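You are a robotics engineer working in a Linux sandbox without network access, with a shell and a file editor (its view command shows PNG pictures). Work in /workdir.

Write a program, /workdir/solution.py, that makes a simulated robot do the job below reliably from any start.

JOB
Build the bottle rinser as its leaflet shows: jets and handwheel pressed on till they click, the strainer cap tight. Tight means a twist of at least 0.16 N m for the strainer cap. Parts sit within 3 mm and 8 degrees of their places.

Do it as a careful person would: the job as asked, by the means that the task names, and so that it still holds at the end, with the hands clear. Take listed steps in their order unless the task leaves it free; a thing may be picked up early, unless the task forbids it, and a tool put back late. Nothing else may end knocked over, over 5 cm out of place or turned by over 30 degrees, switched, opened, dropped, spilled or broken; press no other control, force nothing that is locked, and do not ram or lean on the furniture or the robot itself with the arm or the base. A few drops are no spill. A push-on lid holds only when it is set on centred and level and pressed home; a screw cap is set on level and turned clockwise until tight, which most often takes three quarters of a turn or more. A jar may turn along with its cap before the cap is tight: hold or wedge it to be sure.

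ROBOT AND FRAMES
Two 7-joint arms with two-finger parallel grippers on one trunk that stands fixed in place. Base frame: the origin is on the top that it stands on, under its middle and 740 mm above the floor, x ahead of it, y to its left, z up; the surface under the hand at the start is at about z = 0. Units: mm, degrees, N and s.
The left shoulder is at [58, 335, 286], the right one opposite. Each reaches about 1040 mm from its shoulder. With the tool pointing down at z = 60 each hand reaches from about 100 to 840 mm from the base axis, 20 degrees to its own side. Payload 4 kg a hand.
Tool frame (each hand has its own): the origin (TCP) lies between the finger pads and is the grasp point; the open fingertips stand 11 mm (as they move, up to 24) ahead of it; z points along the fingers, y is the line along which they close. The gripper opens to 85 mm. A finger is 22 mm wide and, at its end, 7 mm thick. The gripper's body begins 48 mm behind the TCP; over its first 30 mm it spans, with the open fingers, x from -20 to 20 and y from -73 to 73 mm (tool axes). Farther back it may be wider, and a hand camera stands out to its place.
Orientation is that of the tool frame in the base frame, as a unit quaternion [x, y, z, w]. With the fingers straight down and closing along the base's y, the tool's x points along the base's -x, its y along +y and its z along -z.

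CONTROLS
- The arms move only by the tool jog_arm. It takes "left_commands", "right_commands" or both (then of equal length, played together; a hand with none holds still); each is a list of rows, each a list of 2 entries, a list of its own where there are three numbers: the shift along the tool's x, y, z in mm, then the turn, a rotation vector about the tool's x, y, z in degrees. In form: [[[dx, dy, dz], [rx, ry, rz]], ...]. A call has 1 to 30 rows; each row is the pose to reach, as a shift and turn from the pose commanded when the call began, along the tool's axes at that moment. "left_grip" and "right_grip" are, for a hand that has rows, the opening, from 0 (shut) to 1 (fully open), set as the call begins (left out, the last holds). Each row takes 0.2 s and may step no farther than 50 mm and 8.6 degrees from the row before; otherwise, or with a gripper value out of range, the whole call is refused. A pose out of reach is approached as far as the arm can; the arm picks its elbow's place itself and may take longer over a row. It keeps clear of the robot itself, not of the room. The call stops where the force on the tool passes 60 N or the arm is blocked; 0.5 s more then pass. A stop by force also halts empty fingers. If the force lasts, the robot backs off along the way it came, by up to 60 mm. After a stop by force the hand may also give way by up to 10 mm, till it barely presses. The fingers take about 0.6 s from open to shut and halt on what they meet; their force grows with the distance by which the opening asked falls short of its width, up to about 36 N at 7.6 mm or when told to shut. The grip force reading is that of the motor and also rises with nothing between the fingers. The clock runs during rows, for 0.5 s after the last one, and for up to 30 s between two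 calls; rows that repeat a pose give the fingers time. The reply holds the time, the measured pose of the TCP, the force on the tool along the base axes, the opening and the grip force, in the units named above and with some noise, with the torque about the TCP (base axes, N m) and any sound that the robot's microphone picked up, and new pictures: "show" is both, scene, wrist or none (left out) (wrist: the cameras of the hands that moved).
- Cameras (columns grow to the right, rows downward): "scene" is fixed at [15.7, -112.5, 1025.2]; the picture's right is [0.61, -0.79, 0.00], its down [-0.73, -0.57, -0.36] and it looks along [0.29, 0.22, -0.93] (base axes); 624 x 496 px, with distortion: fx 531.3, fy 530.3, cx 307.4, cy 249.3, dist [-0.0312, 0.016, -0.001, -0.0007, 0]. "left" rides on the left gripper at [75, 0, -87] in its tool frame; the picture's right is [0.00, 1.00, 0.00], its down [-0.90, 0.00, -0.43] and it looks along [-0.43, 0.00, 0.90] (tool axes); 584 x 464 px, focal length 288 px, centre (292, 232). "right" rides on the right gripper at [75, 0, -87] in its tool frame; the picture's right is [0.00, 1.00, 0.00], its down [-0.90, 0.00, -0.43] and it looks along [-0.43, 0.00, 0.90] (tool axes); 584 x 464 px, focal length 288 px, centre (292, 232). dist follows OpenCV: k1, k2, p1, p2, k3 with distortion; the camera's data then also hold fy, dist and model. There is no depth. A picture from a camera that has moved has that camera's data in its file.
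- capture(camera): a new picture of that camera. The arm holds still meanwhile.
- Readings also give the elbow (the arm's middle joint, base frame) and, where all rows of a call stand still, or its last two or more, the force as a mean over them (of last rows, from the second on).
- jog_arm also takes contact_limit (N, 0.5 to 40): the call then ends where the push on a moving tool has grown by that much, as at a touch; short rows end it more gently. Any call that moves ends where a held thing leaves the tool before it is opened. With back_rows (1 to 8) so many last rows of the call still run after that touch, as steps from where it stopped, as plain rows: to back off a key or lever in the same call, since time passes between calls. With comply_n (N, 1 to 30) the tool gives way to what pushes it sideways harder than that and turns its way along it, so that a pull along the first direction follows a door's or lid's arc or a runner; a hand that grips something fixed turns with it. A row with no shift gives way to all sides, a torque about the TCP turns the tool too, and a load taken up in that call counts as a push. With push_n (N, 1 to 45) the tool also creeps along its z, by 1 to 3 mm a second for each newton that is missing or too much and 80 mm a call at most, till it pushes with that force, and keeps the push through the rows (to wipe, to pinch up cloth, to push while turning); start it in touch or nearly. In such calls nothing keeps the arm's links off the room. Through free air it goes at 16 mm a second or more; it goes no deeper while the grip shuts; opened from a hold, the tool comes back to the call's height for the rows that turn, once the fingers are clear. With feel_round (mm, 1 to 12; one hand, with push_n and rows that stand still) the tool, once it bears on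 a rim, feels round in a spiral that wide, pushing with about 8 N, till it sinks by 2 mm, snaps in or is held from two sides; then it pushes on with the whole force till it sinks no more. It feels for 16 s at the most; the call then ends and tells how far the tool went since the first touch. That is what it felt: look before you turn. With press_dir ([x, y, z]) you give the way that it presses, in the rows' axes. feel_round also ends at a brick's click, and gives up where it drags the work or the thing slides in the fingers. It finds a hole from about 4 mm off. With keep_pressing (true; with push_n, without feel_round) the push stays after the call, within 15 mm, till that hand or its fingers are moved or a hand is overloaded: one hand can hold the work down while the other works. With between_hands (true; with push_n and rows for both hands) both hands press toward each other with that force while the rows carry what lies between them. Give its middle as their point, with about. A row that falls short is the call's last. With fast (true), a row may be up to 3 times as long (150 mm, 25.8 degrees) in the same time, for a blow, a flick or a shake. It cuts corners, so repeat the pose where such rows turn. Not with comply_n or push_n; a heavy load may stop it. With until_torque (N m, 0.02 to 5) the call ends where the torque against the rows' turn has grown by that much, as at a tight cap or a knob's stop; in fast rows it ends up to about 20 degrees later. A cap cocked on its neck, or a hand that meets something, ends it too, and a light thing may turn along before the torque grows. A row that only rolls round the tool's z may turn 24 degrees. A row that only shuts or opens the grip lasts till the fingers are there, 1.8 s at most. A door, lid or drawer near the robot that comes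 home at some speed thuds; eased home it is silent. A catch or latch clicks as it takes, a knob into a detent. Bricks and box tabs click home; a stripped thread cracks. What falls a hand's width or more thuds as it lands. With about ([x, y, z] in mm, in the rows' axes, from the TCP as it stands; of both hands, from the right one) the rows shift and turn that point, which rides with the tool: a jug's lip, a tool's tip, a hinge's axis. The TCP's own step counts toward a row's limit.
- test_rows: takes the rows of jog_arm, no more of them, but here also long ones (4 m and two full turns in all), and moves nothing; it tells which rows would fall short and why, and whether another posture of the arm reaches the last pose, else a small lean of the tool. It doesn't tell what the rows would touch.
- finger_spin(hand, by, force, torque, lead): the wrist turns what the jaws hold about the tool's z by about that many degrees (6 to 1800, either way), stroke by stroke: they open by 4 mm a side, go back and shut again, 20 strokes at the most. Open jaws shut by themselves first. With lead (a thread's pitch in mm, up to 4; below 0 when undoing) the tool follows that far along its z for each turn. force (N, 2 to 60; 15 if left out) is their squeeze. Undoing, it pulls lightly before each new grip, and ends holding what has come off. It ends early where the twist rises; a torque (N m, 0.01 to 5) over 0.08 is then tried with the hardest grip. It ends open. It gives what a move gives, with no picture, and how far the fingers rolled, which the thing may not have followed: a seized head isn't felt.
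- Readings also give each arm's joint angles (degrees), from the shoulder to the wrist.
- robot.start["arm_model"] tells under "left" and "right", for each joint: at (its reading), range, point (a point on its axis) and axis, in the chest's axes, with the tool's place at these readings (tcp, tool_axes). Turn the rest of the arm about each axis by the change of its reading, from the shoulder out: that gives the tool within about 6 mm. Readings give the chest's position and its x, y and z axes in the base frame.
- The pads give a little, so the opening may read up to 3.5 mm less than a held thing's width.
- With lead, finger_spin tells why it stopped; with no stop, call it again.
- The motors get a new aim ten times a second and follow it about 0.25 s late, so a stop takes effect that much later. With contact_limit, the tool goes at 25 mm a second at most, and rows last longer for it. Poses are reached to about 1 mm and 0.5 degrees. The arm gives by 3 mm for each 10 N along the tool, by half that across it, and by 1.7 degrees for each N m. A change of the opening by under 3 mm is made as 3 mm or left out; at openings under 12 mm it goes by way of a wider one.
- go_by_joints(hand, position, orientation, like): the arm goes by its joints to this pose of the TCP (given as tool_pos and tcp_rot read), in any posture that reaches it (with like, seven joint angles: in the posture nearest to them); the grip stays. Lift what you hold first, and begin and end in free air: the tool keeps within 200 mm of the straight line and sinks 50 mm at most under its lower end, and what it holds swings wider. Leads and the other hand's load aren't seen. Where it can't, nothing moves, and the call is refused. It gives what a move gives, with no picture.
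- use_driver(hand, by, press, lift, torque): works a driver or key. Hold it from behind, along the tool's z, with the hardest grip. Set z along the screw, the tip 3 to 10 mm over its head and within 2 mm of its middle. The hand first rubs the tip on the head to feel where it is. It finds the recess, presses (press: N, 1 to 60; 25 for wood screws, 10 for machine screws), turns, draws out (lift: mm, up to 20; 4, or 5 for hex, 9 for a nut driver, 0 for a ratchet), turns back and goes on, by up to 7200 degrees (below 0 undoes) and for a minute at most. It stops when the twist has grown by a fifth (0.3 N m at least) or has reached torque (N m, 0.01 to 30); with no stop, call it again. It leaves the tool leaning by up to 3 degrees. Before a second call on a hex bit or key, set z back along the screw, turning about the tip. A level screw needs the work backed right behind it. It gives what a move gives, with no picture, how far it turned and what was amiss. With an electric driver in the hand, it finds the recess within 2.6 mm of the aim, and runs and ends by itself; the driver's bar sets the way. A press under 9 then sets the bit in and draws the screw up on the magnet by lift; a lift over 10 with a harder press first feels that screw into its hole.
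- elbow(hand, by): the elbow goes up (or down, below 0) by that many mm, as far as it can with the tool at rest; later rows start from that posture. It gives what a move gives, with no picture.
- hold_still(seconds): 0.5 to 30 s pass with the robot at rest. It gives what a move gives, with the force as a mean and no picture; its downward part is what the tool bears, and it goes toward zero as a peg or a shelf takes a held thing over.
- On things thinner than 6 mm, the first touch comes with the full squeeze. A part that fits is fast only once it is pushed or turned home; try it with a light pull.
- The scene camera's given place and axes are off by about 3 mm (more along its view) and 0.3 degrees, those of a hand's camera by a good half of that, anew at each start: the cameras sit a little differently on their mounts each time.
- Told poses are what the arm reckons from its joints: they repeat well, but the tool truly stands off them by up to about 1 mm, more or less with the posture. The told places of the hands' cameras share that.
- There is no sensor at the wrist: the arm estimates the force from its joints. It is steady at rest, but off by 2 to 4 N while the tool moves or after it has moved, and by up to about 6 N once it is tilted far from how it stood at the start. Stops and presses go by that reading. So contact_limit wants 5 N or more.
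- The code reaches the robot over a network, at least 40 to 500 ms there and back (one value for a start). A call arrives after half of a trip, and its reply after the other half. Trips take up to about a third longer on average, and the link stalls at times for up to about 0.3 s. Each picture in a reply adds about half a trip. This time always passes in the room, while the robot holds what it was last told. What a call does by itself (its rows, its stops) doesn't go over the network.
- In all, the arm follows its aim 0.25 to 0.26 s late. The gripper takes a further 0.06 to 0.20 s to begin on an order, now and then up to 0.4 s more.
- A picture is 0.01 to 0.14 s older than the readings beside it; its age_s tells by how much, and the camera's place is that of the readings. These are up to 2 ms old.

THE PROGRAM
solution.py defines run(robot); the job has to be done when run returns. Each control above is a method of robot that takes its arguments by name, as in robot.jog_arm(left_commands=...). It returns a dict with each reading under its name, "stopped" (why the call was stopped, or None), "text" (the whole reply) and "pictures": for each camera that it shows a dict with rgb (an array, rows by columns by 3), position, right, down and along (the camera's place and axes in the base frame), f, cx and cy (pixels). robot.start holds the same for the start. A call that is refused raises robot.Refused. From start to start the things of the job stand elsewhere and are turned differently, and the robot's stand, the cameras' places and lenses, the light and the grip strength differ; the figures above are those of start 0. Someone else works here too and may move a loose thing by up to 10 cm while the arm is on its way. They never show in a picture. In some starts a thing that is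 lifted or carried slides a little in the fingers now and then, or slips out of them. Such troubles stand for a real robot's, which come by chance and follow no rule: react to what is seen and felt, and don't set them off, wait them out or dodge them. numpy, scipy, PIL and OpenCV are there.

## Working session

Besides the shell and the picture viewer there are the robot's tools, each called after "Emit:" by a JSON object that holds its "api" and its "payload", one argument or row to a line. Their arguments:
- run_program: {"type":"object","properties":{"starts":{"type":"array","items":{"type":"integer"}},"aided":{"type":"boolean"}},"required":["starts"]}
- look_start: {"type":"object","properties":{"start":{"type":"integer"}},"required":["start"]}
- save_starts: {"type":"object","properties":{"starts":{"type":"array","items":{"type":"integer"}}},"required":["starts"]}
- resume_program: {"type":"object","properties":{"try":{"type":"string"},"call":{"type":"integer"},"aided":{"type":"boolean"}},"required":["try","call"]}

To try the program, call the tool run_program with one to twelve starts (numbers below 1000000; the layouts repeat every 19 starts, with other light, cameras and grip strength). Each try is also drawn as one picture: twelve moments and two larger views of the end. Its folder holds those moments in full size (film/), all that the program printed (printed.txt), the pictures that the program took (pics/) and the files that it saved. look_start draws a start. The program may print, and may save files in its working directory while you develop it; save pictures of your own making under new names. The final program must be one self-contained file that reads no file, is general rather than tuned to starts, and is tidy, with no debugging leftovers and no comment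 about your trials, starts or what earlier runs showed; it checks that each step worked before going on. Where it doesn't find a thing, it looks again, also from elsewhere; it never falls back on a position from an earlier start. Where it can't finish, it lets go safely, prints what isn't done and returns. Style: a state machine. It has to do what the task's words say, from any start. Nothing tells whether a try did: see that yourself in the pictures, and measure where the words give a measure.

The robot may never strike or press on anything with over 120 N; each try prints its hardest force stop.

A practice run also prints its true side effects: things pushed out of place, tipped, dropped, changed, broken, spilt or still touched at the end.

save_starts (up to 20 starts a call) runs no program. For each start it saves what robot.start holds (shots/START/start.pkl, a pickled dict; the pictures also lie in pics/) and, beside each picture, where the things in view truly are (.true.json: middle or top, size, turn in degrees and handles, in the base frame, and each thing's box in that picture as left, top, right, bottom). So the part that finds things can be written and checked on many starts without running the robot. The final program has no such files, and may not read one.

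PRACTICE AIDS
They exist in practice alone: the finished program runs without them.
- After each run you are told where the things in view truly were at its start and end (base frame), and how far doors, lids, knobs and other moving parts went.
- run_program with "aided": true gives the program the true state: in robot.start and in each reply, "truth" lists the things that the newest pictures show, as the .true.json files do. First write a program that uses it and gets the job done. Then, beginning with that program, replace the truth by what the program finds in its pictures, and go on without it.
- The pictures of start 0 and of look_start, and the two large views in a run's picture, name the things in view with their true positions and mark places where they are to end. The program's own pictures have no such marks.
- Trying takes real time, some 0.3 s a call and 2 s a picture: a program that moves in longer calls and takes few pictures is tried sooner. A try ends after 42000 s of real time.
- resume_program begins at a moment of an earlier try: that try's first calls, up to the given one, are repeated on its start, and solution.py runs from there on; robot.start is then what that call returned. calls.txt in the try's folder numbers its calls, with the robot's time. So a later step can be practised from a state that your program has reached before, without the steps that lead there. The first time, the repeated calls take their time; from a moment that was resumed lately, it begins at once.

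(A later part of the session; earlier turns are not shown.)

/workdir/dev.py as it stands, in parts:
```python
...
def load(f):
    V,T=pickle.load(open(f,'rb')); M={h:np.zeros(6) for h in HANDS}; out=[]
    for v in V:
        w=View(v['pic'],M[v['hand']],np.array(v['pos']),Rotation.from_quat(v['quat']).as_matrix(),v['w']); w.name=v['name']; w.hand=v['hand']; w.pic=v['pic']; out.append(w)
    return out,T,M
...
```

```bash
cd /workdir && cat src/e_plan.py; cat dev.py; cat tools.py; cat tmp/c5.py; cat tmp/xlib.py
```

```text
# ---------------------------------------------------------------- planning

# width, shut: the part's width where it is gripped, and the opening asked to hold it.
# band, heights, contact: the stretch of its axis that has this width, places to grip, and the wanted length of contact.
# mouth, entered, home: the level of its foot over the plate when on its seat's rim, when let go, and when fitted.
Spec = namedtuple("Spec", "width shut band heights contact mouth entered home")
SPECS = {"strainer": Spec(17.6, 14.0, (1, 33), (19, 24, 28), 10, 22.4, 8.0, 3.0),
         "cap": Spec(34.6, 28.0, (1, 26), (13, 18), 15, 22.4, 18.0, 12.0),
         "handwheel": Spec(35.6, 28.0, (10, 22), (16,), 11, 19.7, 14.0, 10.0),
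         "seal": Spec(34.0, 32.3, (0.5, 8.5), (4.5,), 7, 12.4, 11.0, 0.0),
         "cone": Spec(52.0, 48.0, (12.5, 28), (20,), 13, 12.4, 9.0, 9.0),
         "jet": Spec(13.6, 0.0, (17, 74), (42, 52, 60), 20, 12.4, 6.0, 3.0)}
RELEASE = 9.0
SPINS = turn(UP, np.arange(0.0, 360.0, 10.0))
BOOM = np.linspace((30, 0, 100, 45), (-130, 0, 780, 55), 14)

Choice = namedtuple("Choice", "cost index pos rot q")
Grasp = namedtuple("Grasp", "cost part pos rot q opening direct")


class Trouble(Exception):
    """Something didn't go as planned."""


def shell(boxes, step):
    """Points on the faces of boxes."""
    points = []
    for low, high in boxes:
        lines = [np.linspace(a, b, int(np.ceil((b - a) / step)) + 1) for a, b in zip(low, high)]
        grid = np.stack(np.meshgrid(*lines), -1).reshape(-1, 3)
        points.append(grid[(np.isclose(grid, low) | np.isclose(grid, high)).any(1)])
    return np.concatenate(points)


@functools.lru_cache(maxsize=None)
def gripper(width, opened):
    """Points (tool frame) on the fingers and on the rest of the hand, as it opens from one width to another."""
    boxes = finger_boxes(width, opened)
    fingers = [0, 1, 5, 6]
    return shell(boxes[fingers], 3.5), shell(np.concatenate([np.delete(boxes, fingers, 0), WRIST_BOXES]), 8.0)


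@functools.lru_cache(maxsize=None)
def holds(kind):
    """Ways to hold a part, in groups of one pitch and height: its axes, its feet (tool frame) and their costs."""
    spec, groups = SPECS[kind], []
    tip = finger_reach(spec.width)
    spots = np.array([(x, 0, tip - depth) for x in (0, -3, 3, -6, 6) for depth in (2.5, 3.5, 5, 6.5, 8, 10, 13, 17)])
    line = np.arange(spec.band[0] + 0.25, spec.band[1], 0.5)
    for pitch in range(-100, 101, 10):
        rot = tool_axes(0.0, pitch).T
        for height in spec.heights:
            feet = spots - height * rot[:, 2]
            x, _, z = np.moveaxis(feet[:, None] + line[:, None] * rot[:, 2], 2, 0)
            inside = np.minimum(11 - np.abs(x), np.minimum(tip - z, z - tip + 37))
            length = 0.5 * (inside > 0).sum(1)
            cost = (4 * np.maximum(0, 1 - length / spec.contact) + 0.3 * np.maximum(0, min(6, spec.contact / 2) - inside.max(1))
                    + 0.03 * np.abs(spots[:, 0]) + (pitch / 50) ** 2 + 0.005 * abs(pitch) + 0.5 * (pitch < -20))
            good = length > 0.5 * spec.contact
            groups.append((rot, feet[good], cost[good]))
    return groups


def spun(thing, rot):
    """The tool's axes, over all spins about a part's axis, when the part has the given axes in the tool's frame."""
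    return frame(thing.axis, UP) @ SPINS @ rot.T


def way_in(rot):
    """The direction, as near to upward as can be, from which open fingers come down over a part."""
    return unit(UP - rot[2, 1] * rot[:, 1])


class Planner:
    """Plans for one arm, clear of the terrain, of the camera's boom and of the other arm."""

    # For the fingers and for the rest of the hand: the least height over the terrain, and the cost of coming
    # within each radius of it. Nothing may come within the first radius.
    MARGINS = ((1.4, ((0, 6.0), (2, 3.0), (4, 1.0), (8, 0.4))), (4.0, ((6, 6.0), (10, 1.5), (16, 0.5))))

    def __init__(self, arm, other, terrain, firm=None):
        self.arm, self.chain, self.terrain, self.firm = arm, arm.chain, terrain, firm or terrain
        self.obstacles = np.concatenate([BOOM, other.chain.balls(other.q)[0], other.column()])

    def crowding(self, body, pos, rot):
        """The cost of the hand's nearness to things, for a batch of poses; endless where it meets firm ones."""
        cost = np.zeros(len(pos))
        for points, (least, grades) in zip(body, self.MARGINS):
            world = pos[:, None] + points @ rot.transpose(0, 2, 1)
            cells, level = Terrain.cells(world), world[..., 2] - least
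            cost[(level < self.firm.widened(grades[0][0])[cells]).any(1)] = np.inf
            for radius, price in grades:
                cost += price * (level < self.terrain.widened(radius)[cells]).any(1)
            cost += 0.5 * np.maximum(0, (self.terrain.heights[cells] - level).max(1))
        return cost

    def room(self, q):
        """How far the arm's links keep from everything, for a batch of postures."""
        balls = self.chain.balls(q)
        links = balls[:, :Chain.LINKS]
        over = (links[..., 2] - links[..., 3] - self.terrain.height(links, 44)).min(1)
        apart = np.linalg.norm(balls[:, :, None, :3] - self.obstacles[:, :3], axis=3)
        return np.minimum(over, (apart - balls[..., 3:] - self.obstacles[:, 3]).min((1, 2)))

    def posture(self, pos, rot):
        """The best posture for a pose and its cost, which is endless if there is none."""
        q = self.chain.postures(pos, rot)
        if not len(q):
            return None, np.inf
        room, margin = self.room(q), self.chain.margin(q)
        cost = (np.maximum(0, 680 - self.chain.forward(q)[0][:, 3, 2]) / 300 + (np.maximum(0, 16 - margin) / 9) ** 2
                + np.maximum(0, 50 - room) / 30 + 0.6 * (q[:, 5] < 0) + 0.6 * (q[:, 1] < -10)
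                + np.abs(q[:, [0, 2, 4]]).sum(1) / 700 + np.abs(q - self.arm.q).max(1) / 500)
        cost[(room < 8) | (margin < 3)] = np.inf
        return q[cost.argmin()], cost.min()

    def choose(self, pos, rot, prior, body, further=None):
        """The cheapest of many tool poses, or None. further(index, posture) gives a cost that is slow to reckon."""
        order = np.argsort(prior)
        best, queue = Choice(np.inf, *[None] * 4), []
        for start in range(0, len(order), 24):
            batch = order[start:start + 24]
            for cost, index in zip(prior[batch] + self.crowding(body, pos[batch], rot[batch]), batch):
                heapq.heappush(queue, (cost, index))
            floor = prior[order[start + 24]] if start + 24 < len(order) else np.inf
            while queue and queue[0][0] <= floor and queue[0][0] < best.cost - 0.5:
                cost, index = heapq.heappop(queue)
                q, strain = self.posture(pos[index], rot[index])
                cost += strain
                if further and cost < best.cost:
                    cost += further(index, q)
                if cost < best.cost:
                    best = Choice(cost, index, pos[index], rot[index], q)
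            if floor >= best.cost - 0.5:
                break
        return best if best.cost < np.inf else None

    def lift(self, points, pos, rot, least, way=UP):
        """How far from a pose, along a way, points of the tool's frame stand well clear of the terrain."""
        lifts = np.arange(least, 180.0, 4.0)
        world = pos + points @ rot.T + lifts[:, None, None] * way
        clear = (world[..., 2] > self.terrain.height(world, 6) + 13).all(1)
        return lifts[np.argmax(clear)]

    def shifted(self, q, pos, rot):
        """The posture that the arm comes to on a short way from q to a pose, or None if it can't."""
        q, miss = self.chain.follow(q, pos, rot, 6)
        return q[0] if miss[0] < 1 and self.chain.margin(q)[0] > 1 and self.room(q)[0] > 0 else None

    def vantage(self, point, depth, side, hint):
        """A pose, turned about like the hint, from which the hand's camera shows a point well."""
        pitches = np.repeat((-50, -35, -20, 0, 15, 30, 45), 24)
        rot = tool_axes(np.tile(np.arange(0.0, 360.0, 15.0), 7), pitches)
        pos = point - rot @ (49 - 0.3 * depth, side, depth)
        prior = angle(rot[..., 1], hint[:, 1]) / 120 + ((pitches - 8) / 30) ** 2
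        width = int(self.arm.width)
        points = np.concatenate(gripper(width, width))
        return self.choose(pos, rot, prior, gripper(width, width),
                           lambda i, q: 0.0 if self.clears(points, pos[[i]], rot[[i]], 10, 16)[0] else np.inf)

    def placing(self, held, goals):
        """A pose that brings a held part to one of the goals, given with their costs; index tells which."""
        width = SPECS[held.kind].width
        rot = np.concatenate([spun(goal, frame(held.axis)) for goal, _ in goals])
        pos = np.repeat([goal.pos for goal, _ in goals], len(SPINS), 0) - rot @ held.pos
        prior = np.repeat([cost for _, cost in goals], len(SPINS)) + 3 * np.abs(rot[:, 2, 1]) + 0.5 * (1 + rot[:, 2, 2])
        usable = np.flatnonzero((rot[:, 2, 2] < 0.2) & (np.abs(rot[:, 2, 1]) < 0.5))
        pos, rot = pos[usable], rot[usable]
        best = self.choose(pos, rot, prior[usable], gripper(width, width + RELEASE),
                           lambda i, q: np.inf if self.shifted(q, pos[i] + 70 * UP, rot[i]) is None else 0.0)
        return best and best._replace(index=usable[best.index] // len(SPINS))

    def upright(self, point, width, opened):
        """A pose, fingers down, with the fingertips at a point."""
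        rot = SPINS @ tool_axes(0.0)
        pos = np.tile(point + finger_reach(width) * UP, (len(rot), 1))
        return self.choose(pos, rot, np.zeros(len(rot)), gripper(width, opened))

    def grasp(self, part, goals, direct, noise):
        """The best grasp of a part from which it can be brought to one of the goals, or None."""
        spec, options, placings = SPECS[part.kind], [], {}
        tip = finger_reach(spec.width)
        corners = np.array([(x, y * (spec.width / 2 + 5), tip) for x in (-11, 11) for y in (-1, 1)])
        for group, (axes, feet, costs) in enumerate(holds(part.kind)):
            rots = spun(part, axes)
            for rot in rots[(rots[:, 2, 2] < -0.25) & (np.abs(rots[:, 2, 1]) < 0.8)]:
                places = part.pos - feet @ rot.T
                world = places[:, None] + corners @ rot.T
                free = np.flatnonzero((world[..., 2] > self.firm.height(world) + 1.4).all(1))
                lean = (angle(rot[:, 2], -UP) / 50) ** 2 + abs(rot[2, 1]) + noise()
                options += [(places[i], rot, costs[i] + lean, group, Thing(part.kind, feet[i], axes))
                            for i in free[np.argsort(costs[free])[:3]]]
        if not options:
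            return None
        pos, rot, prior, groups, helds = (np.array(column) for column in zip(*options))
        found = []
        for gap, price in ((9.0, 0.0), (5.0, 0.8), (3.0, 2.0)):
            if found and found[-1].cost < price + prior.min() + 1.5:
                break
            body = gripper(spec.width, spec.width + 2 * gap)

            def further(i, q):
                path = pos[i] + np.array([8.0, 18.0, 30.0, 60.0])[:, None] * way_in(rot[i])
                if self.shifted(q, path[-1], rot[i]) is None:
                    return np.inf
                key = groups[i], round(helds[i].pos[0] / 4), round(helds[i].pos[2] / 4)
                if key not in placings:
                    placings[key] = self.placing(helds[i], goals)
                swept = self.crowding(body, path, np.tile(rot[i], (len(path), 1, 1))).max()
                return 0.3 * swept + (placings[key].cost if placings[key] else np.inf)

            best = self.choose(pos, rot, prior + price, body, further)
            if best:
                found.append(Grasp(best.cost, part, best.pos, best.rot, best.q, spec.width + 2 * gap, direct))
        return min(found, key=lambda grasp: grasp.cost, default=None)

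    def clears(self, points, pos, rot, radius, height):
        world = pos[:, None] + points @ rot.transpose(0, 2, 1)
        return (world[..., 2] > self.terrain.height(world, radius) + height).all(1)

    def leg_cost(self, points, start, end):
        """What a move by the joints costs beyond its length: endless if it would meet something or stray."""
        q = np.linspace(start, end, int(np.abs(end - start).max() / 2.5) + 3)
        places, _, rot = self.chain.forward(q)
        pos = places[:, 7]
        if (segment_distance(pos, pos[0], pos[-1]).max() > 170 or pos[:, 2].min() < min(pos[0, 2], pos[-1, 2]) - 35
                or self.room(q)[1:].min() < 0 or not self.clears(points, pos, rot, 4, 4)[1:].all()):
            return np.inf
        gone = np.abs(q - start).max(1)
        midway = np.minimum(gone, gone[-1] - gone) > 7
        return 0.0 if self.clears(points, pos[midway], rot[midway], 18, 16).all() else 150.0

    def route(self, points, goal, banned):
        """Postures by which the arm can go from where it is to a goal posture, or None."""
        start = self.chain.follow(self.arm.q, self.arm.pos, self.arm.rot)[0][0]
        nodes = [start, goal]
        for q, lifts in ((start, (40, 90, 160)), (goal, (40, 90, 160)), ((start + goal) / 2, (0, 70, 160))):
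            places, _, rot = self.chain.forward(q)
            level = places[0, 7] if lifts[0] else np.append(places[0, 7, :2], max(self.arm.pos[2], 170.0))
            nodes += [self.shifted(q, level + lift * UP, rot[0]) for lift in lifts]
        rest = self.posture(self.arm.rest, tool_axes(90.0 * self.arm.side))[0]
        nodes += [] if rest is None else [np.append(rest[:6], roll) for roll in (start[6], goal[6])]
        nodes = [node for node in nodes if node is not None]
        queue, reached = [(0.0, (0,), True)], set()
        while queue:
            cost, path, checked = heapq.heappop(queue)
            if path[-1] in reached or cost == np.inf:
                continue
            if not checked:
                leg = nodes[path[-2]], nodes[path[-1]]
                if not any(np.abs(np.subtract(leg, other)).max() < 3 for other in banned):
                    heapq.heappush(queue, (cost + self.leg_cost(points, *leg), path, True))
                continue
            if path[-1] == 1:
                return [nodes[index] for index in path]
            reached.add(path[-1])
            for index, node in enumerate(nodes):
                heapq.heappush(queue, (cost + 15 + np.abs(node - nodes[path[-1]]).max(), path + (index,), False))
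        return None
import pickle,time,glob,json,sys
from tools import *
import os
for f in sorted(glob.glob('/workdir/src/*.py')): exec(compile(open(f).read(),f,'exec'))
np.set_printoptions(precision=2,suppress=True,linewidth=170)
def load(f):
    V,T=pickle.load(open(f,'rb')); M={h:np.zeros(6) for h in HANDS}; out=[]
    for v in V:
        w=View(v['pic'],M[v['hand']],np.array(v['pos']),Rotation.from_quat(v['quat']).as_matrix(),v['w']); w.name=v['name']; w.hand=v['hand']; w.pic=v['pic']; out.append(w)
    return out,T,M
KN={'cup seal':'seal','neck cone':'cone','mesh strainer':'strainer','spray jet':'jet','strainer cap':'cap','valve handwheel':'handwheel'}
def draw(view,things,box=None,s=4,half=None,margin=2.0,gamma=0.8):
    im=(255*(bgr(view.pic)/255.)**gamma).astype(np.uint8)
    if half:
        c=view.project(things[0].centre); box=(int(c[0])-half,int(c[1])-half,int(c[0])+half,int(c[1])+half)
    if box is None: box=(0,0,im.shape[1],im.shape[0])
    M=np.array([[s,0,-box[0]*s+(s-1)/2],[0,s,-box[1]*s+(s-1)/2]],float)
    im=cv2.warpAffine(im,M,((box[2]-box[0])*s,(box[3]-box[1])*s),flags=cv2.INTER_CUBIC)
    for t in things:
        for u in view.trace(t,margin=margin)[1]:
            p=M@np.r_[u,1]; cv2.circle(im,(int(p[0]*8),int(p[1]*8)),8 if s>1 else 4,(255,0,255) if t.kind!='handwheel' else (0,255,0),-1,cv2.LINE_AA,3)
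    return im
def ringfit(pairs,kind,place,r,z,shape,reach=1.5,free=(1,1,1,1)):
    # pairs: (view,thing); returns refined x,y,z,r of one edge circle
    x=np.array([place[0],place[1],place[2]+z,r],float)
    for it in range(5):
        A=[];b=[];w=[]
        for v,t in pairs:
            ring0,sp=Lathe.circle(r,z,1.5)
            vis=shape.visible(ring0,(v.pos-t.pos)@t.rot-place)
            P=t.at(x[:3]+x[3]*sp); k=vis&v.shows(P)
            if k.sum()<4: continue
            P=P[k]; sp=sp[k]; uv=v.project(P)
            n=unit(v.project(P+0.1*np.cross(UP,sp)@t.rot.T)-uv)[:,::-1]*(1,-1)
            off,cl=v.edges(kind,uv,n,reach)
            J=[np.sum((v.project(P+0.01*d@t.rot.T)-uv)*n,1)*100 for d in (np.eye(3)[0],np.eye(3)[1],UP,sp)]
            A.append(np.stack(J,1)*free); b.append(off); w.append(cl)
        if not A: return None
        A,b,w=map(np.concatenate,(A,b,w)); ww=w/(1+(b/0.8)**2)**2
        x+=np.linalg.solve(A.T*ww@A+np.eye(4)*0.5,A.T*ww@b)
    return x.round(2).tolist(), len(b), round(float(w.mean()),2), round(float(np.median(np.abs(b[w>0.3]))),2)
def calib(V,T):
    c=[t for t in T if t['name']=='rinser base'][0]['centre']
    for h in HANDS:
        b=fit(Thing('base',[c[0]-11,c[1],38],np.eye(3)),[v for v in V if v.hand==h and v.name=='base'],[20,20,3,.05,.05,5],(6,6,4,4,3,3,2,2,2,2),calibrate=True)
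    for v in V: v.refresh()
    return b
import cv2, numpy as np, json, glob, pickle
def mont(files, cols, out, scale=1):
    ims=[cv2.imread(f) if isinstance(f,str) else f for f in files]
    h=max(i.shape[0] for i in ims); w=max(i.shape[1] for i in ims)
    rows=(len(ims)+cols-1)//cols
    M=np.zeros((rows*h,cols*w,3),np.uint8)
    for k,i in enumerate(ims):
        M[k//cols*h:k//cols*h+i.shape[0],k%cols*w:k%cols*w+i.shape[1]]=i
    if scale!=1: M=cv2.resize(M,None,fx=scale,fy=scale,interpolation=cv2.INTER_CUBIC if scale>1 else cv2.INTER_AREA)
    cv2.imwrite(out,M)
def pic(f):
    r=pickle.load(open(f,'rb')); return list(r['pictures'].values())[0]
def bgr(p): return np.ascontiguousarray(p['rgb'][:,:,::-1])
def proj(p,X):
    d=np.asarray(X,float)-p['position']; z=d@p['along']
    return np.stack([p['cx']+p['f']*(d@p['right'])/z,p['cy']+p['f']*(d@p['down'])/z],-1)
def rect(p,o,u,v,ur,vr,s,grid=10,gamma=1.0,lab=2):
    U,V=np.meshgrid(np.arange(ur[0],ur[1],1/s),np.arange(vr[1],vr[0],-1/s))
    X=np.array(o,float)+U[...,None]*np.array(u,float)+V[...,None]*np.array(v,float)
    q=proj(p,X).astype(np.float32)-0.5
    im=cv2.remap(bgr(p),q[...,0],q[...,1],cv2.INTER_CUBIC)
    im=(255*(im/255.)**gamma).astype(np.uint8)
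    if grid:
        ov=im.copy()
        for g in range(int(np.ceil(ur[0]/grid))*grid,int(ur[1]),grid):
            x=int(round((g-ur[0])*s)); cv2.line(ov,(x,0),(x,im.shape[0]),(255,255,0),1)
            if g%(grid*lab)==0: cv2.putText(im,str(g),(x+1,12),0,0.42,(0,0,255),1); cv2.putText(ov,str(g),(x+1,12),0,0.42,(0,0,255),1)
        for g in range(int(np.ceil(vr[0]/grid))*grid,int(vr[1]),grid):
            y=int(round((vr[1]-g)*s)); cv2.line(ov,(0,y),(im.shape[1],y),(255,255,0),1)
            if g%(grid*lab)==0: cv2.putText(im,str(g),(1,y-1),0,0.42,(0,0,255),1); cv2.putText(ov,str(g),(1,y-1),0,0.42,(0,0,255),1)
        im=cv2.addWeighted(im,0.7,ov,0.3,0)
    return im
from dev import *
def check(V,T,show=None):
    sv=[v for v in V if v.name=='survey']; allv=[v for v in V if v.name in('survey','base')]
    t0=time.time()
    B=Bench([np.array([60,330.]),np.array([60,-330.])])
    F=find_furniture(sv); B.furnish(*F); calib(V,T)
    print('board',B.board.pos,'base',B.base.pos,B.base.score,'leaflet',B.leaflet.pos,'%.1fs'%(time.time()-t0))
    G=Terrain(B.fixed)
    for k in COUNTS:
        t0=time.time()
        F0=sorted(find_parts(k,COUNTS[k],allv,G,B.barred,B.loose),key=B.belief,reverse=True); F=[]
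        for f in F0:
            if not any(overlaps(f,o) for o in F+B.loose): F.append(f)
        tt=[t for t in T if KN.get(t['name'])==k]
        print(k,len(F),'/',len(tt),'%.1fs'%(time.time()-t0),end=': ')
        for f in F[:len(tt)+2]:
            t=min(tt,key=lambda t:np.linalg.norm(f.centre-t['centre']))
            e=f.centre-t['centre']
            print('%.2f'%f.score,e.round(0).astype(int).tolist() if np.linalg.norm(e)<10 else 'FALSE%s'%f.centre.round().astype(int),'%d/%d'%(angle(f.axis,UP),t['tilt']),end='; ')
        print()
        B.loose+=F[:len(tt)]
    # close views
    cv=[v for v in V if v.name not in('survey','base')]
    out=[]
    for p in B.loose:
        se=[v for v in best_views([v for v in cv if KN.get(v.name)==p.kind],p.centre,2)]
        if len(se)<2: continue
        a=settle(p,se,G,neighbours(p,B.parts(p)))
        t=min([t for t in T if KN.get(t['name'])==p.kind],key=lambda t:np.linalg.norm(a.centre-t['centre']))
        out.append('%s %.2f %s %d/%d'%(p.kind[:4],a.score,(a.centre-t['centre']).round(0).astype(int).tolist(),angle(a.axis,UP),t['tilt']))
    print('close:','; '.join(out))
    return B,sv
for st in (7,16,1):
    V,T,M=load(f'runs/005_start{st}/data.pkl')
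    B,sv=check(V,T)
import pickle,time
class X:
    def __init__(s,robot):
        s.robot=robot; s.last=robot.start; s.cmd={h:s.pose(h) for h in HANDS}; s.saved=[]
        st=pickle.load(open('/workdir/shots/0/start.pkl','rb')) if 'arm_model' not in robot.start else robot.start
        s.ch={h:Chain(st['arm_model'][h],np.array(st['chest position'])) for h in HANDS}
    def pose(s,h): return np.array(s.last[h+'_tool_pos']),Rotation.from_quat(s.last[h+'_tcp_rot']).as_matrix()
    def rep(s,n,h,r):
        s.last=r
        ex=[l for l in r['text'].split('\n') if not l.startswith(('left_','right_','chest','t:','left joints','right joints','hardest','stops so'))]
        print(n,'t',r['t'],r[h+'_tool_pos'],'F',r[h+'_ft_force'],'w',r[h+'_gripper_width'],[e[:150] for e in ex])
    def go(s,h,p,R):
        p=np.array(p,float); c=s.ch[h]
        Q=c.postures(p,R); P,_,_=c.forward(Q)
        cost=-P[:,3,2]+5*np.maximum(0,12-c.margin(Q))**2+300*(Q[:,5]<0)+np.abs(Q[:,0])*0.5+np.abs(Q[:,2])*0.5
        r=s.robot.go_by_joints(hand=h,position=p.tolist(),orientation=Rotation.from_matrix(R).as_quat().tolist(),like=Q[np.argmin(cost)].tolist())
        if r['stopped']: print(r['stopped'])
        s.last=r; s.cmd[h]=(p,R)
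    def jog(s,h,p,n=None,grip=None,name=None,**k):
        p0,R=s.cmd[h]; d=(np.array(p,float)-p0)@R
        n=n or max(1,int(np.ceil(np.linalg.norm(d)/20)))
        a={h+'_commands':[[(d*(i+1)/n).tolist(),[0,0,0]] for i in range(n)]}
        if grip is not None: a[h+'_grip']=grip/85
        r=s.robot.jog_arm(**a,**k); s.last=r
        s.cmd[h]=(np.array(p,float),R) if not (r['stopped'] or k) else (s.pose(h)[0],R)
        if name: s.rep(name,h,r)
        return r
    def by(s,h,d,**k): return s.jog(h,s.cmd[h][0]+d,**k)
    def snap(s,h,n=''):
        r=s.robot.capture(camera=h)
        s.saved.append(dict(name=n,hand=h,pic=r['pictures'][h],pos=s.last[h+'_tool_pos'],quat=s.last[h+'_tcp_rot'],w=s.last[h+'_gripper_width']))
        print('  truth',n,[(t['name'][-6:],t['centre'],t['tilt']) for t in r.get('truth',[]) if abs(t['centre'][0]-330)<80 and abs(t['centre'][1])<110])
        pickle.dump((s.saved,[]),open('data.pkl','wb'))
```

View /workdir/start0/pics/000_scene.png

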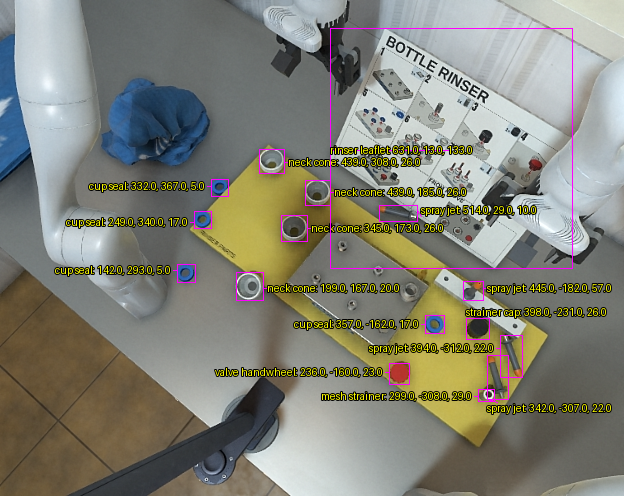

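```bash
cd /workdir && ls runs runs/006* runs/006*/pics | head -60; cat runs/006*/pics/$(ls runs/006*/pics | grep json | sed -n 5p); echo; grep -n -i "spin" runs/00[6-9]*/calls.txt runs/010*/calls.txt | cut -c1-260 | head; grep -n -i -B2 -A2 "rolled" runs/00[6-9]*/printed.txt | cut -c1-330 | head -30; df -h /workdir | tail -1; du -sh runs
```

```text
runs:
002_start0
003_start0
004_start0
005_start1
005_start16
005_start7
006_start0
007_start0
008_start0
009_start0
010_start0

runs/006_start0:
calls.txt
film
film.png
pics
printed.txt
solution.py

runs/006_start0/pics:
000_left.json
000_left.png
000_right.json
000_right.png
000_scene.json
000_scene.png
005_right.json
005_right.png
008_right.json
008_right.png
011_right.json
011_right.png
014_right.json
014_right.png
017_right.json
017_right.png
019_right.json
019_right.png
022_right.json
022_right.png
029_right.json
029_right.png
033_right.json
033_right.png
038_right.json
038_right.png
042_right.json
042_right.png
044_right.json
044_right.png
051_right.json
051_right.png
055_right.json
055_right.png
060_right.json
060_right.png
064_right.json
064_right.png
{"position": [326.2, -44.8, 240.4], "right": [-1.0, 0.0034, -0.0047], "down": [0.0011, 0.9027, 0.4303], "along": [0.0057, 0.4303, -0.9027], "f": 288.0, "cx": 292.0, "cy": 232.0, "age_s": 0.085}
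runs/006_start0/calls.txt:44:44 179.4 s finger_spin
runs/007_start0/calls.txt:44:44 179.4 s finger_spin
runs/008_start0/calls.txt:44:44 179.4 s finger_spin
runs/009_start0/calls.txt:44:44 179.4 s finger_spin
runs/009_start0/calls.txt:108:108 296.9 s finger_spin
runs/009_start0/calls.txt:110:110 308.9 s finger_spin
runs/009_start0/calls.txt:112:112 320.9 s finger_spin
runs/010_start0/calls.txt:44:44 179.4 s finger_spin
runs/006_start0/printed.txt-22-   TEXT ["right joints allow a turn about the tool's z of: [110.0, -360.0]", "stopped in row 8 (right hand): the force on the tool changed by as much as was asked; the commanded pose now lies on the row's line, as far along as the tool got"] ['stopped', 'text', 't', "right joints allow a turn about
runs/006_start0/printed.txt-23-spin t 179.4 [372.3, -88.1, 88.6] F [-0.6, -0.2, -0.3] T [-0.19, -0.12, -0.13] w 51.1 stop None
runs/006_start0/printed.txt:24:   TEXT ['fingers rolled: 810.0', 'strokes: 6'] ['stopped', 'text', 't', 'fingers rolled', 'strokes', 'truth', 'pictures']
runs/006_start0/printed.txt-25-jog t 180.7 [371.7, -88.1, 148.7] F [-1.6, 1.3, -1.0] T [-0.42, -0.37, -0.34] w 51.1 stop None
runs/006_start0/printed.txt-26-jog t 182.3 [371.7, -87.7, 208.7] F [-1.5, 2.6, 0.8] T [-0.53, -0.08, -0.1] w 51.1 stop None
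--
runs/009_start0/printed.txt:1:spin t 296.9 [372.8, -87.7, 87.8] F [-1.6, 1.5, 1.5] w 51.1 ['fingers rolled: 232.0', 'strokes: 4', 'stopped: the twist at the wrist rose to the torque asked for']
runs/009_start0/printed.txt-2-  truth  [('p seal', [371.0, -15.0, 43.0], 0), ('er cap', [372.0, -88.0, 64.0], 0), ('dwheel', [285.0, -88.0, 59.0], 0), ('r base', [338.0, 0.0, 36.0], 0)]
runs/009_start0/printed.txt:3:spin t 308.9 [373.0, -87.2, 87.7] F [-0.1, 3.1, 1.6] w 51.6 ['fingers rolled: 1.0', 'strokes: 2', 'stopped: the twist at the wrist rose to the torque asked for']
runs/009_start0/printed.txt-4-  truth  [('p seal', [371.0, -15.0, 43.0], 0), ('er cap', [372.0, -88.0, 64.0], 0), ('dwheel', [285.0, -88.0, 59.0], 0), ('r base', [338.0, 0.0, 36.0], 0)]
runs/009_start0/printed.txt:5:spin t 320.9 [373.3, -87.0, 87.8] F [-0.3, 0.9, 0.4] w 51.6 ['fingers rolled: 1.0', 'strokes: 2', 'stopped: the twist at the wrist rose to the torque asked for']
runs/009_start0/printed.txt-6-  truth  [('p seal', [371.0, -15.0, 43.0], 0), ('er cap', [372.0, -88.0, 64.0], 0), ('dwheel', [285.0, -88.0, 59.0], 0), ('r base', [338.0, 0.0, 36.0], 0)]
runs/009_start0/printed.txt-7-close t 337.0 [346.1, 172.0, 43.2] F [0.1, 0.9, -0.8] w 52.0 []
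/dev/vda        252G  1.8G   80G   3% /
376M	runs
```

```bash
cd /workdir && python3 - <<'E'
import json,glob
f=sorted(glob.glob('shots/0/pics/*.true.json'))
for t in json.load(open([x for x in f if 'scene' in x][0])) if isinstance(json.load(open(f[0])),list) else json.load(open(f[0])).items():
    print(str(t)[:260])
E
grep -h -i "feel\|sank\|heard" runs/00[6-9]*/printed.txt runs/010*/printed.txt | cut -c1-420 | head -12
```

```text
('time_s', 0.0)
('things', [{'name': 'cup seal', 'centre': [249.0, 340.0, 17.0], 'size': [34.0, 34.0, 9.0], 'yaw': 168.0, 'tilt': 0, 'foot_top_z': [12.0, 21.0]}, {'name': 'neck cone', 'centre': [199.0, 167.0, 20.0], 'size': [52.0, 52.0, 28.0], 'yaw': -79.0, 'tilt': 23, 'foot_
   TEXT ["right joints allow a turn about the tool's z of: [200.0, -290.0]", 'heard: snap'] ['stopped', 'text', 't', "right joints allow a turn about the tool's z of", 'heard', 'truth', 'pictures']
feel t 366.9 [370.5, -16.5, 71.7] F [-1.1, 1.5, 2.4] w 52.0 ['the left tool went since the first touch: [-0.8, 0.2, -5.6]', 'stopped in row 8 (left hand): it sank and bears again, or is held from two sides; the commanded pose is now the measured one']
feel t 399.9 [369.9, -16.3, 114.6] F [-2.0, 2.0, 3.0] w 13.6 ['the right tool went since the first touch: [-1.5, -1.4, -7.4]', 'stopped in row 8 (right hand): it sank and bears again, or is held from two sides; the commanded pose is now the measured one']
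push30 t 402.2 [370.7, -16.0, 110.9] F [-6.5, -2.6, 30.9] w 13.6 ['heard: snap']
feel t 257.0 [371.7, -14.7, 61.4] F [-3.6, 1.5, 0.8] w 32.5 ['the right tool went since the first touch: [-0.5, -0.2, -14.6]', 'stopped in row 4 (right hand): it sank and bears again, or is held from two sides; the commanded pose is now the measured one']
feel t 267.9 [371.6, -14.8, 61.2] F [-1.5, 0.9, 2.6] w 32.5 ['the right tool went since the first touch: [0.3, -1.8, 0.1]', 'stopped in row 4 (right hand): it sank and bears again, or is held from two sides; the commanded pose is now the measured one']
feel t 291.1 [363.3, -16.5, 61.4] F [2.4, -0.1, 5.6] w 32.8 ['the right tool went since the first touch: [-5.2, -1.2, -0.1]']
```

```bash
cd /workdir && grep -n -B8 -A4 "finger_spin" runs/006_start0/solution.py | cut -c1-220; grep -n -B6 -A3 "finger_spin" runs/009_start0/solution.py | cut -c1-220; sed -n 18,22p runs/006_start0/printed.txt | cut -c1-200
```

```text
567-    go(h,p+[0,0,40],R); jog(h,p+[0,0,4]); snap(h,'over')
568-    jog(h,p-[0,0,25],n=10,contact_limit=6,name='strainer in',full=True)
569-    jog(h,cmd[h][0],n=3,grip=36,name='open',full=True); jog(h,cmd[h][0]+[0,0,60]); snap(h,'done_strainer'); jog(h,cmd[h][0]+[0,0,60])
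570-    # cap
571-    dz=pick(h,'cap',[398,-231,26],90,12,52,35)
572-    p=b.at(HOUSING_PLACE+[0,0,22])+[0,0,dz]; R=tool_axes(-90)
573-    go(h,p+[0,0,40],R); jog(h,p+[0,0,14]); snap(h,'over')
574-    jog(h,p-[0,0,15],n=10,contact_limit=6,name='cap on',full=True)
575:    r=robot.finger_spin(hand=h,by=900,force=15,torque=0.25,lead=3); last[0]=r; rep('spin',h,r,True); cmd[h]=pose(h)
576-    jog(h,cmd[h][0]+[0,0,60]); snap(h,'done_cap'); jog(h,cmd[h][0]+[0,0,60])
577-    # wheel
578-    dz=pick(h,'handwheel',[236,-160,23],0,10,54,36)
579-    p=b.at(STEM_PLACE+[0,0,10])+[0,0,dz]; R=tool_axes(0)
544-def run(robot):
545-    x=X(robot); h='right'
546-    R=tool_axes(-90)
547-    x.by(h,[0,0,30],grip=52)
548-    x.go(h,[372.5,-88,140],R); x.jog(h,[372.5,-88,88.6])
549-    for i in range(3):
550:        r=robot.finger_spin(hand=h,by=360,force=15,torque=0.25,lead=2); x.rep('spin',h,r); x.snap(h)
551-    x.cmd[h]=x.pose(h); x.by(h,[0,0,70])
552-    x.go(h,[330,-430,300],R)
553-    h='left'; R=tool_axes(0)
close t 101.1 [397.9, -231.1, 49.1] F [-2.3, 2.4, 1.0] T [-0.49, -0.38, 0.03] w 34.4 stop None
jog t 102.9 [397.9, -231.0, 169.6] F [-0.4, 3.3, -0.4] T [-0.77, -0.1, -0.19] w 34.4 stop None
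jog t 114.9 [371.8, -89.1, 110.1] F [-2.5, 1.6, 1.1] T [-0.28, -0.17, -0.11] w 34.4 stop None
cap on t 117.2 [372.7, -87.9, 92.9] F [-2.2, 2.2, 0.3] T [-0.27, -0.23, -0.05] w 34.4 stop stopped in row 8 (right hand): the force on the tool changed by as much as was asked; the commanded pose now 
   TEXT ["right joints allow a turn about the tool's z of: [110.0, -360.0]", "stopped in row 8 (right hand): the force on the tool changed by as much as was asked; the commanded pose now lies on the r
```

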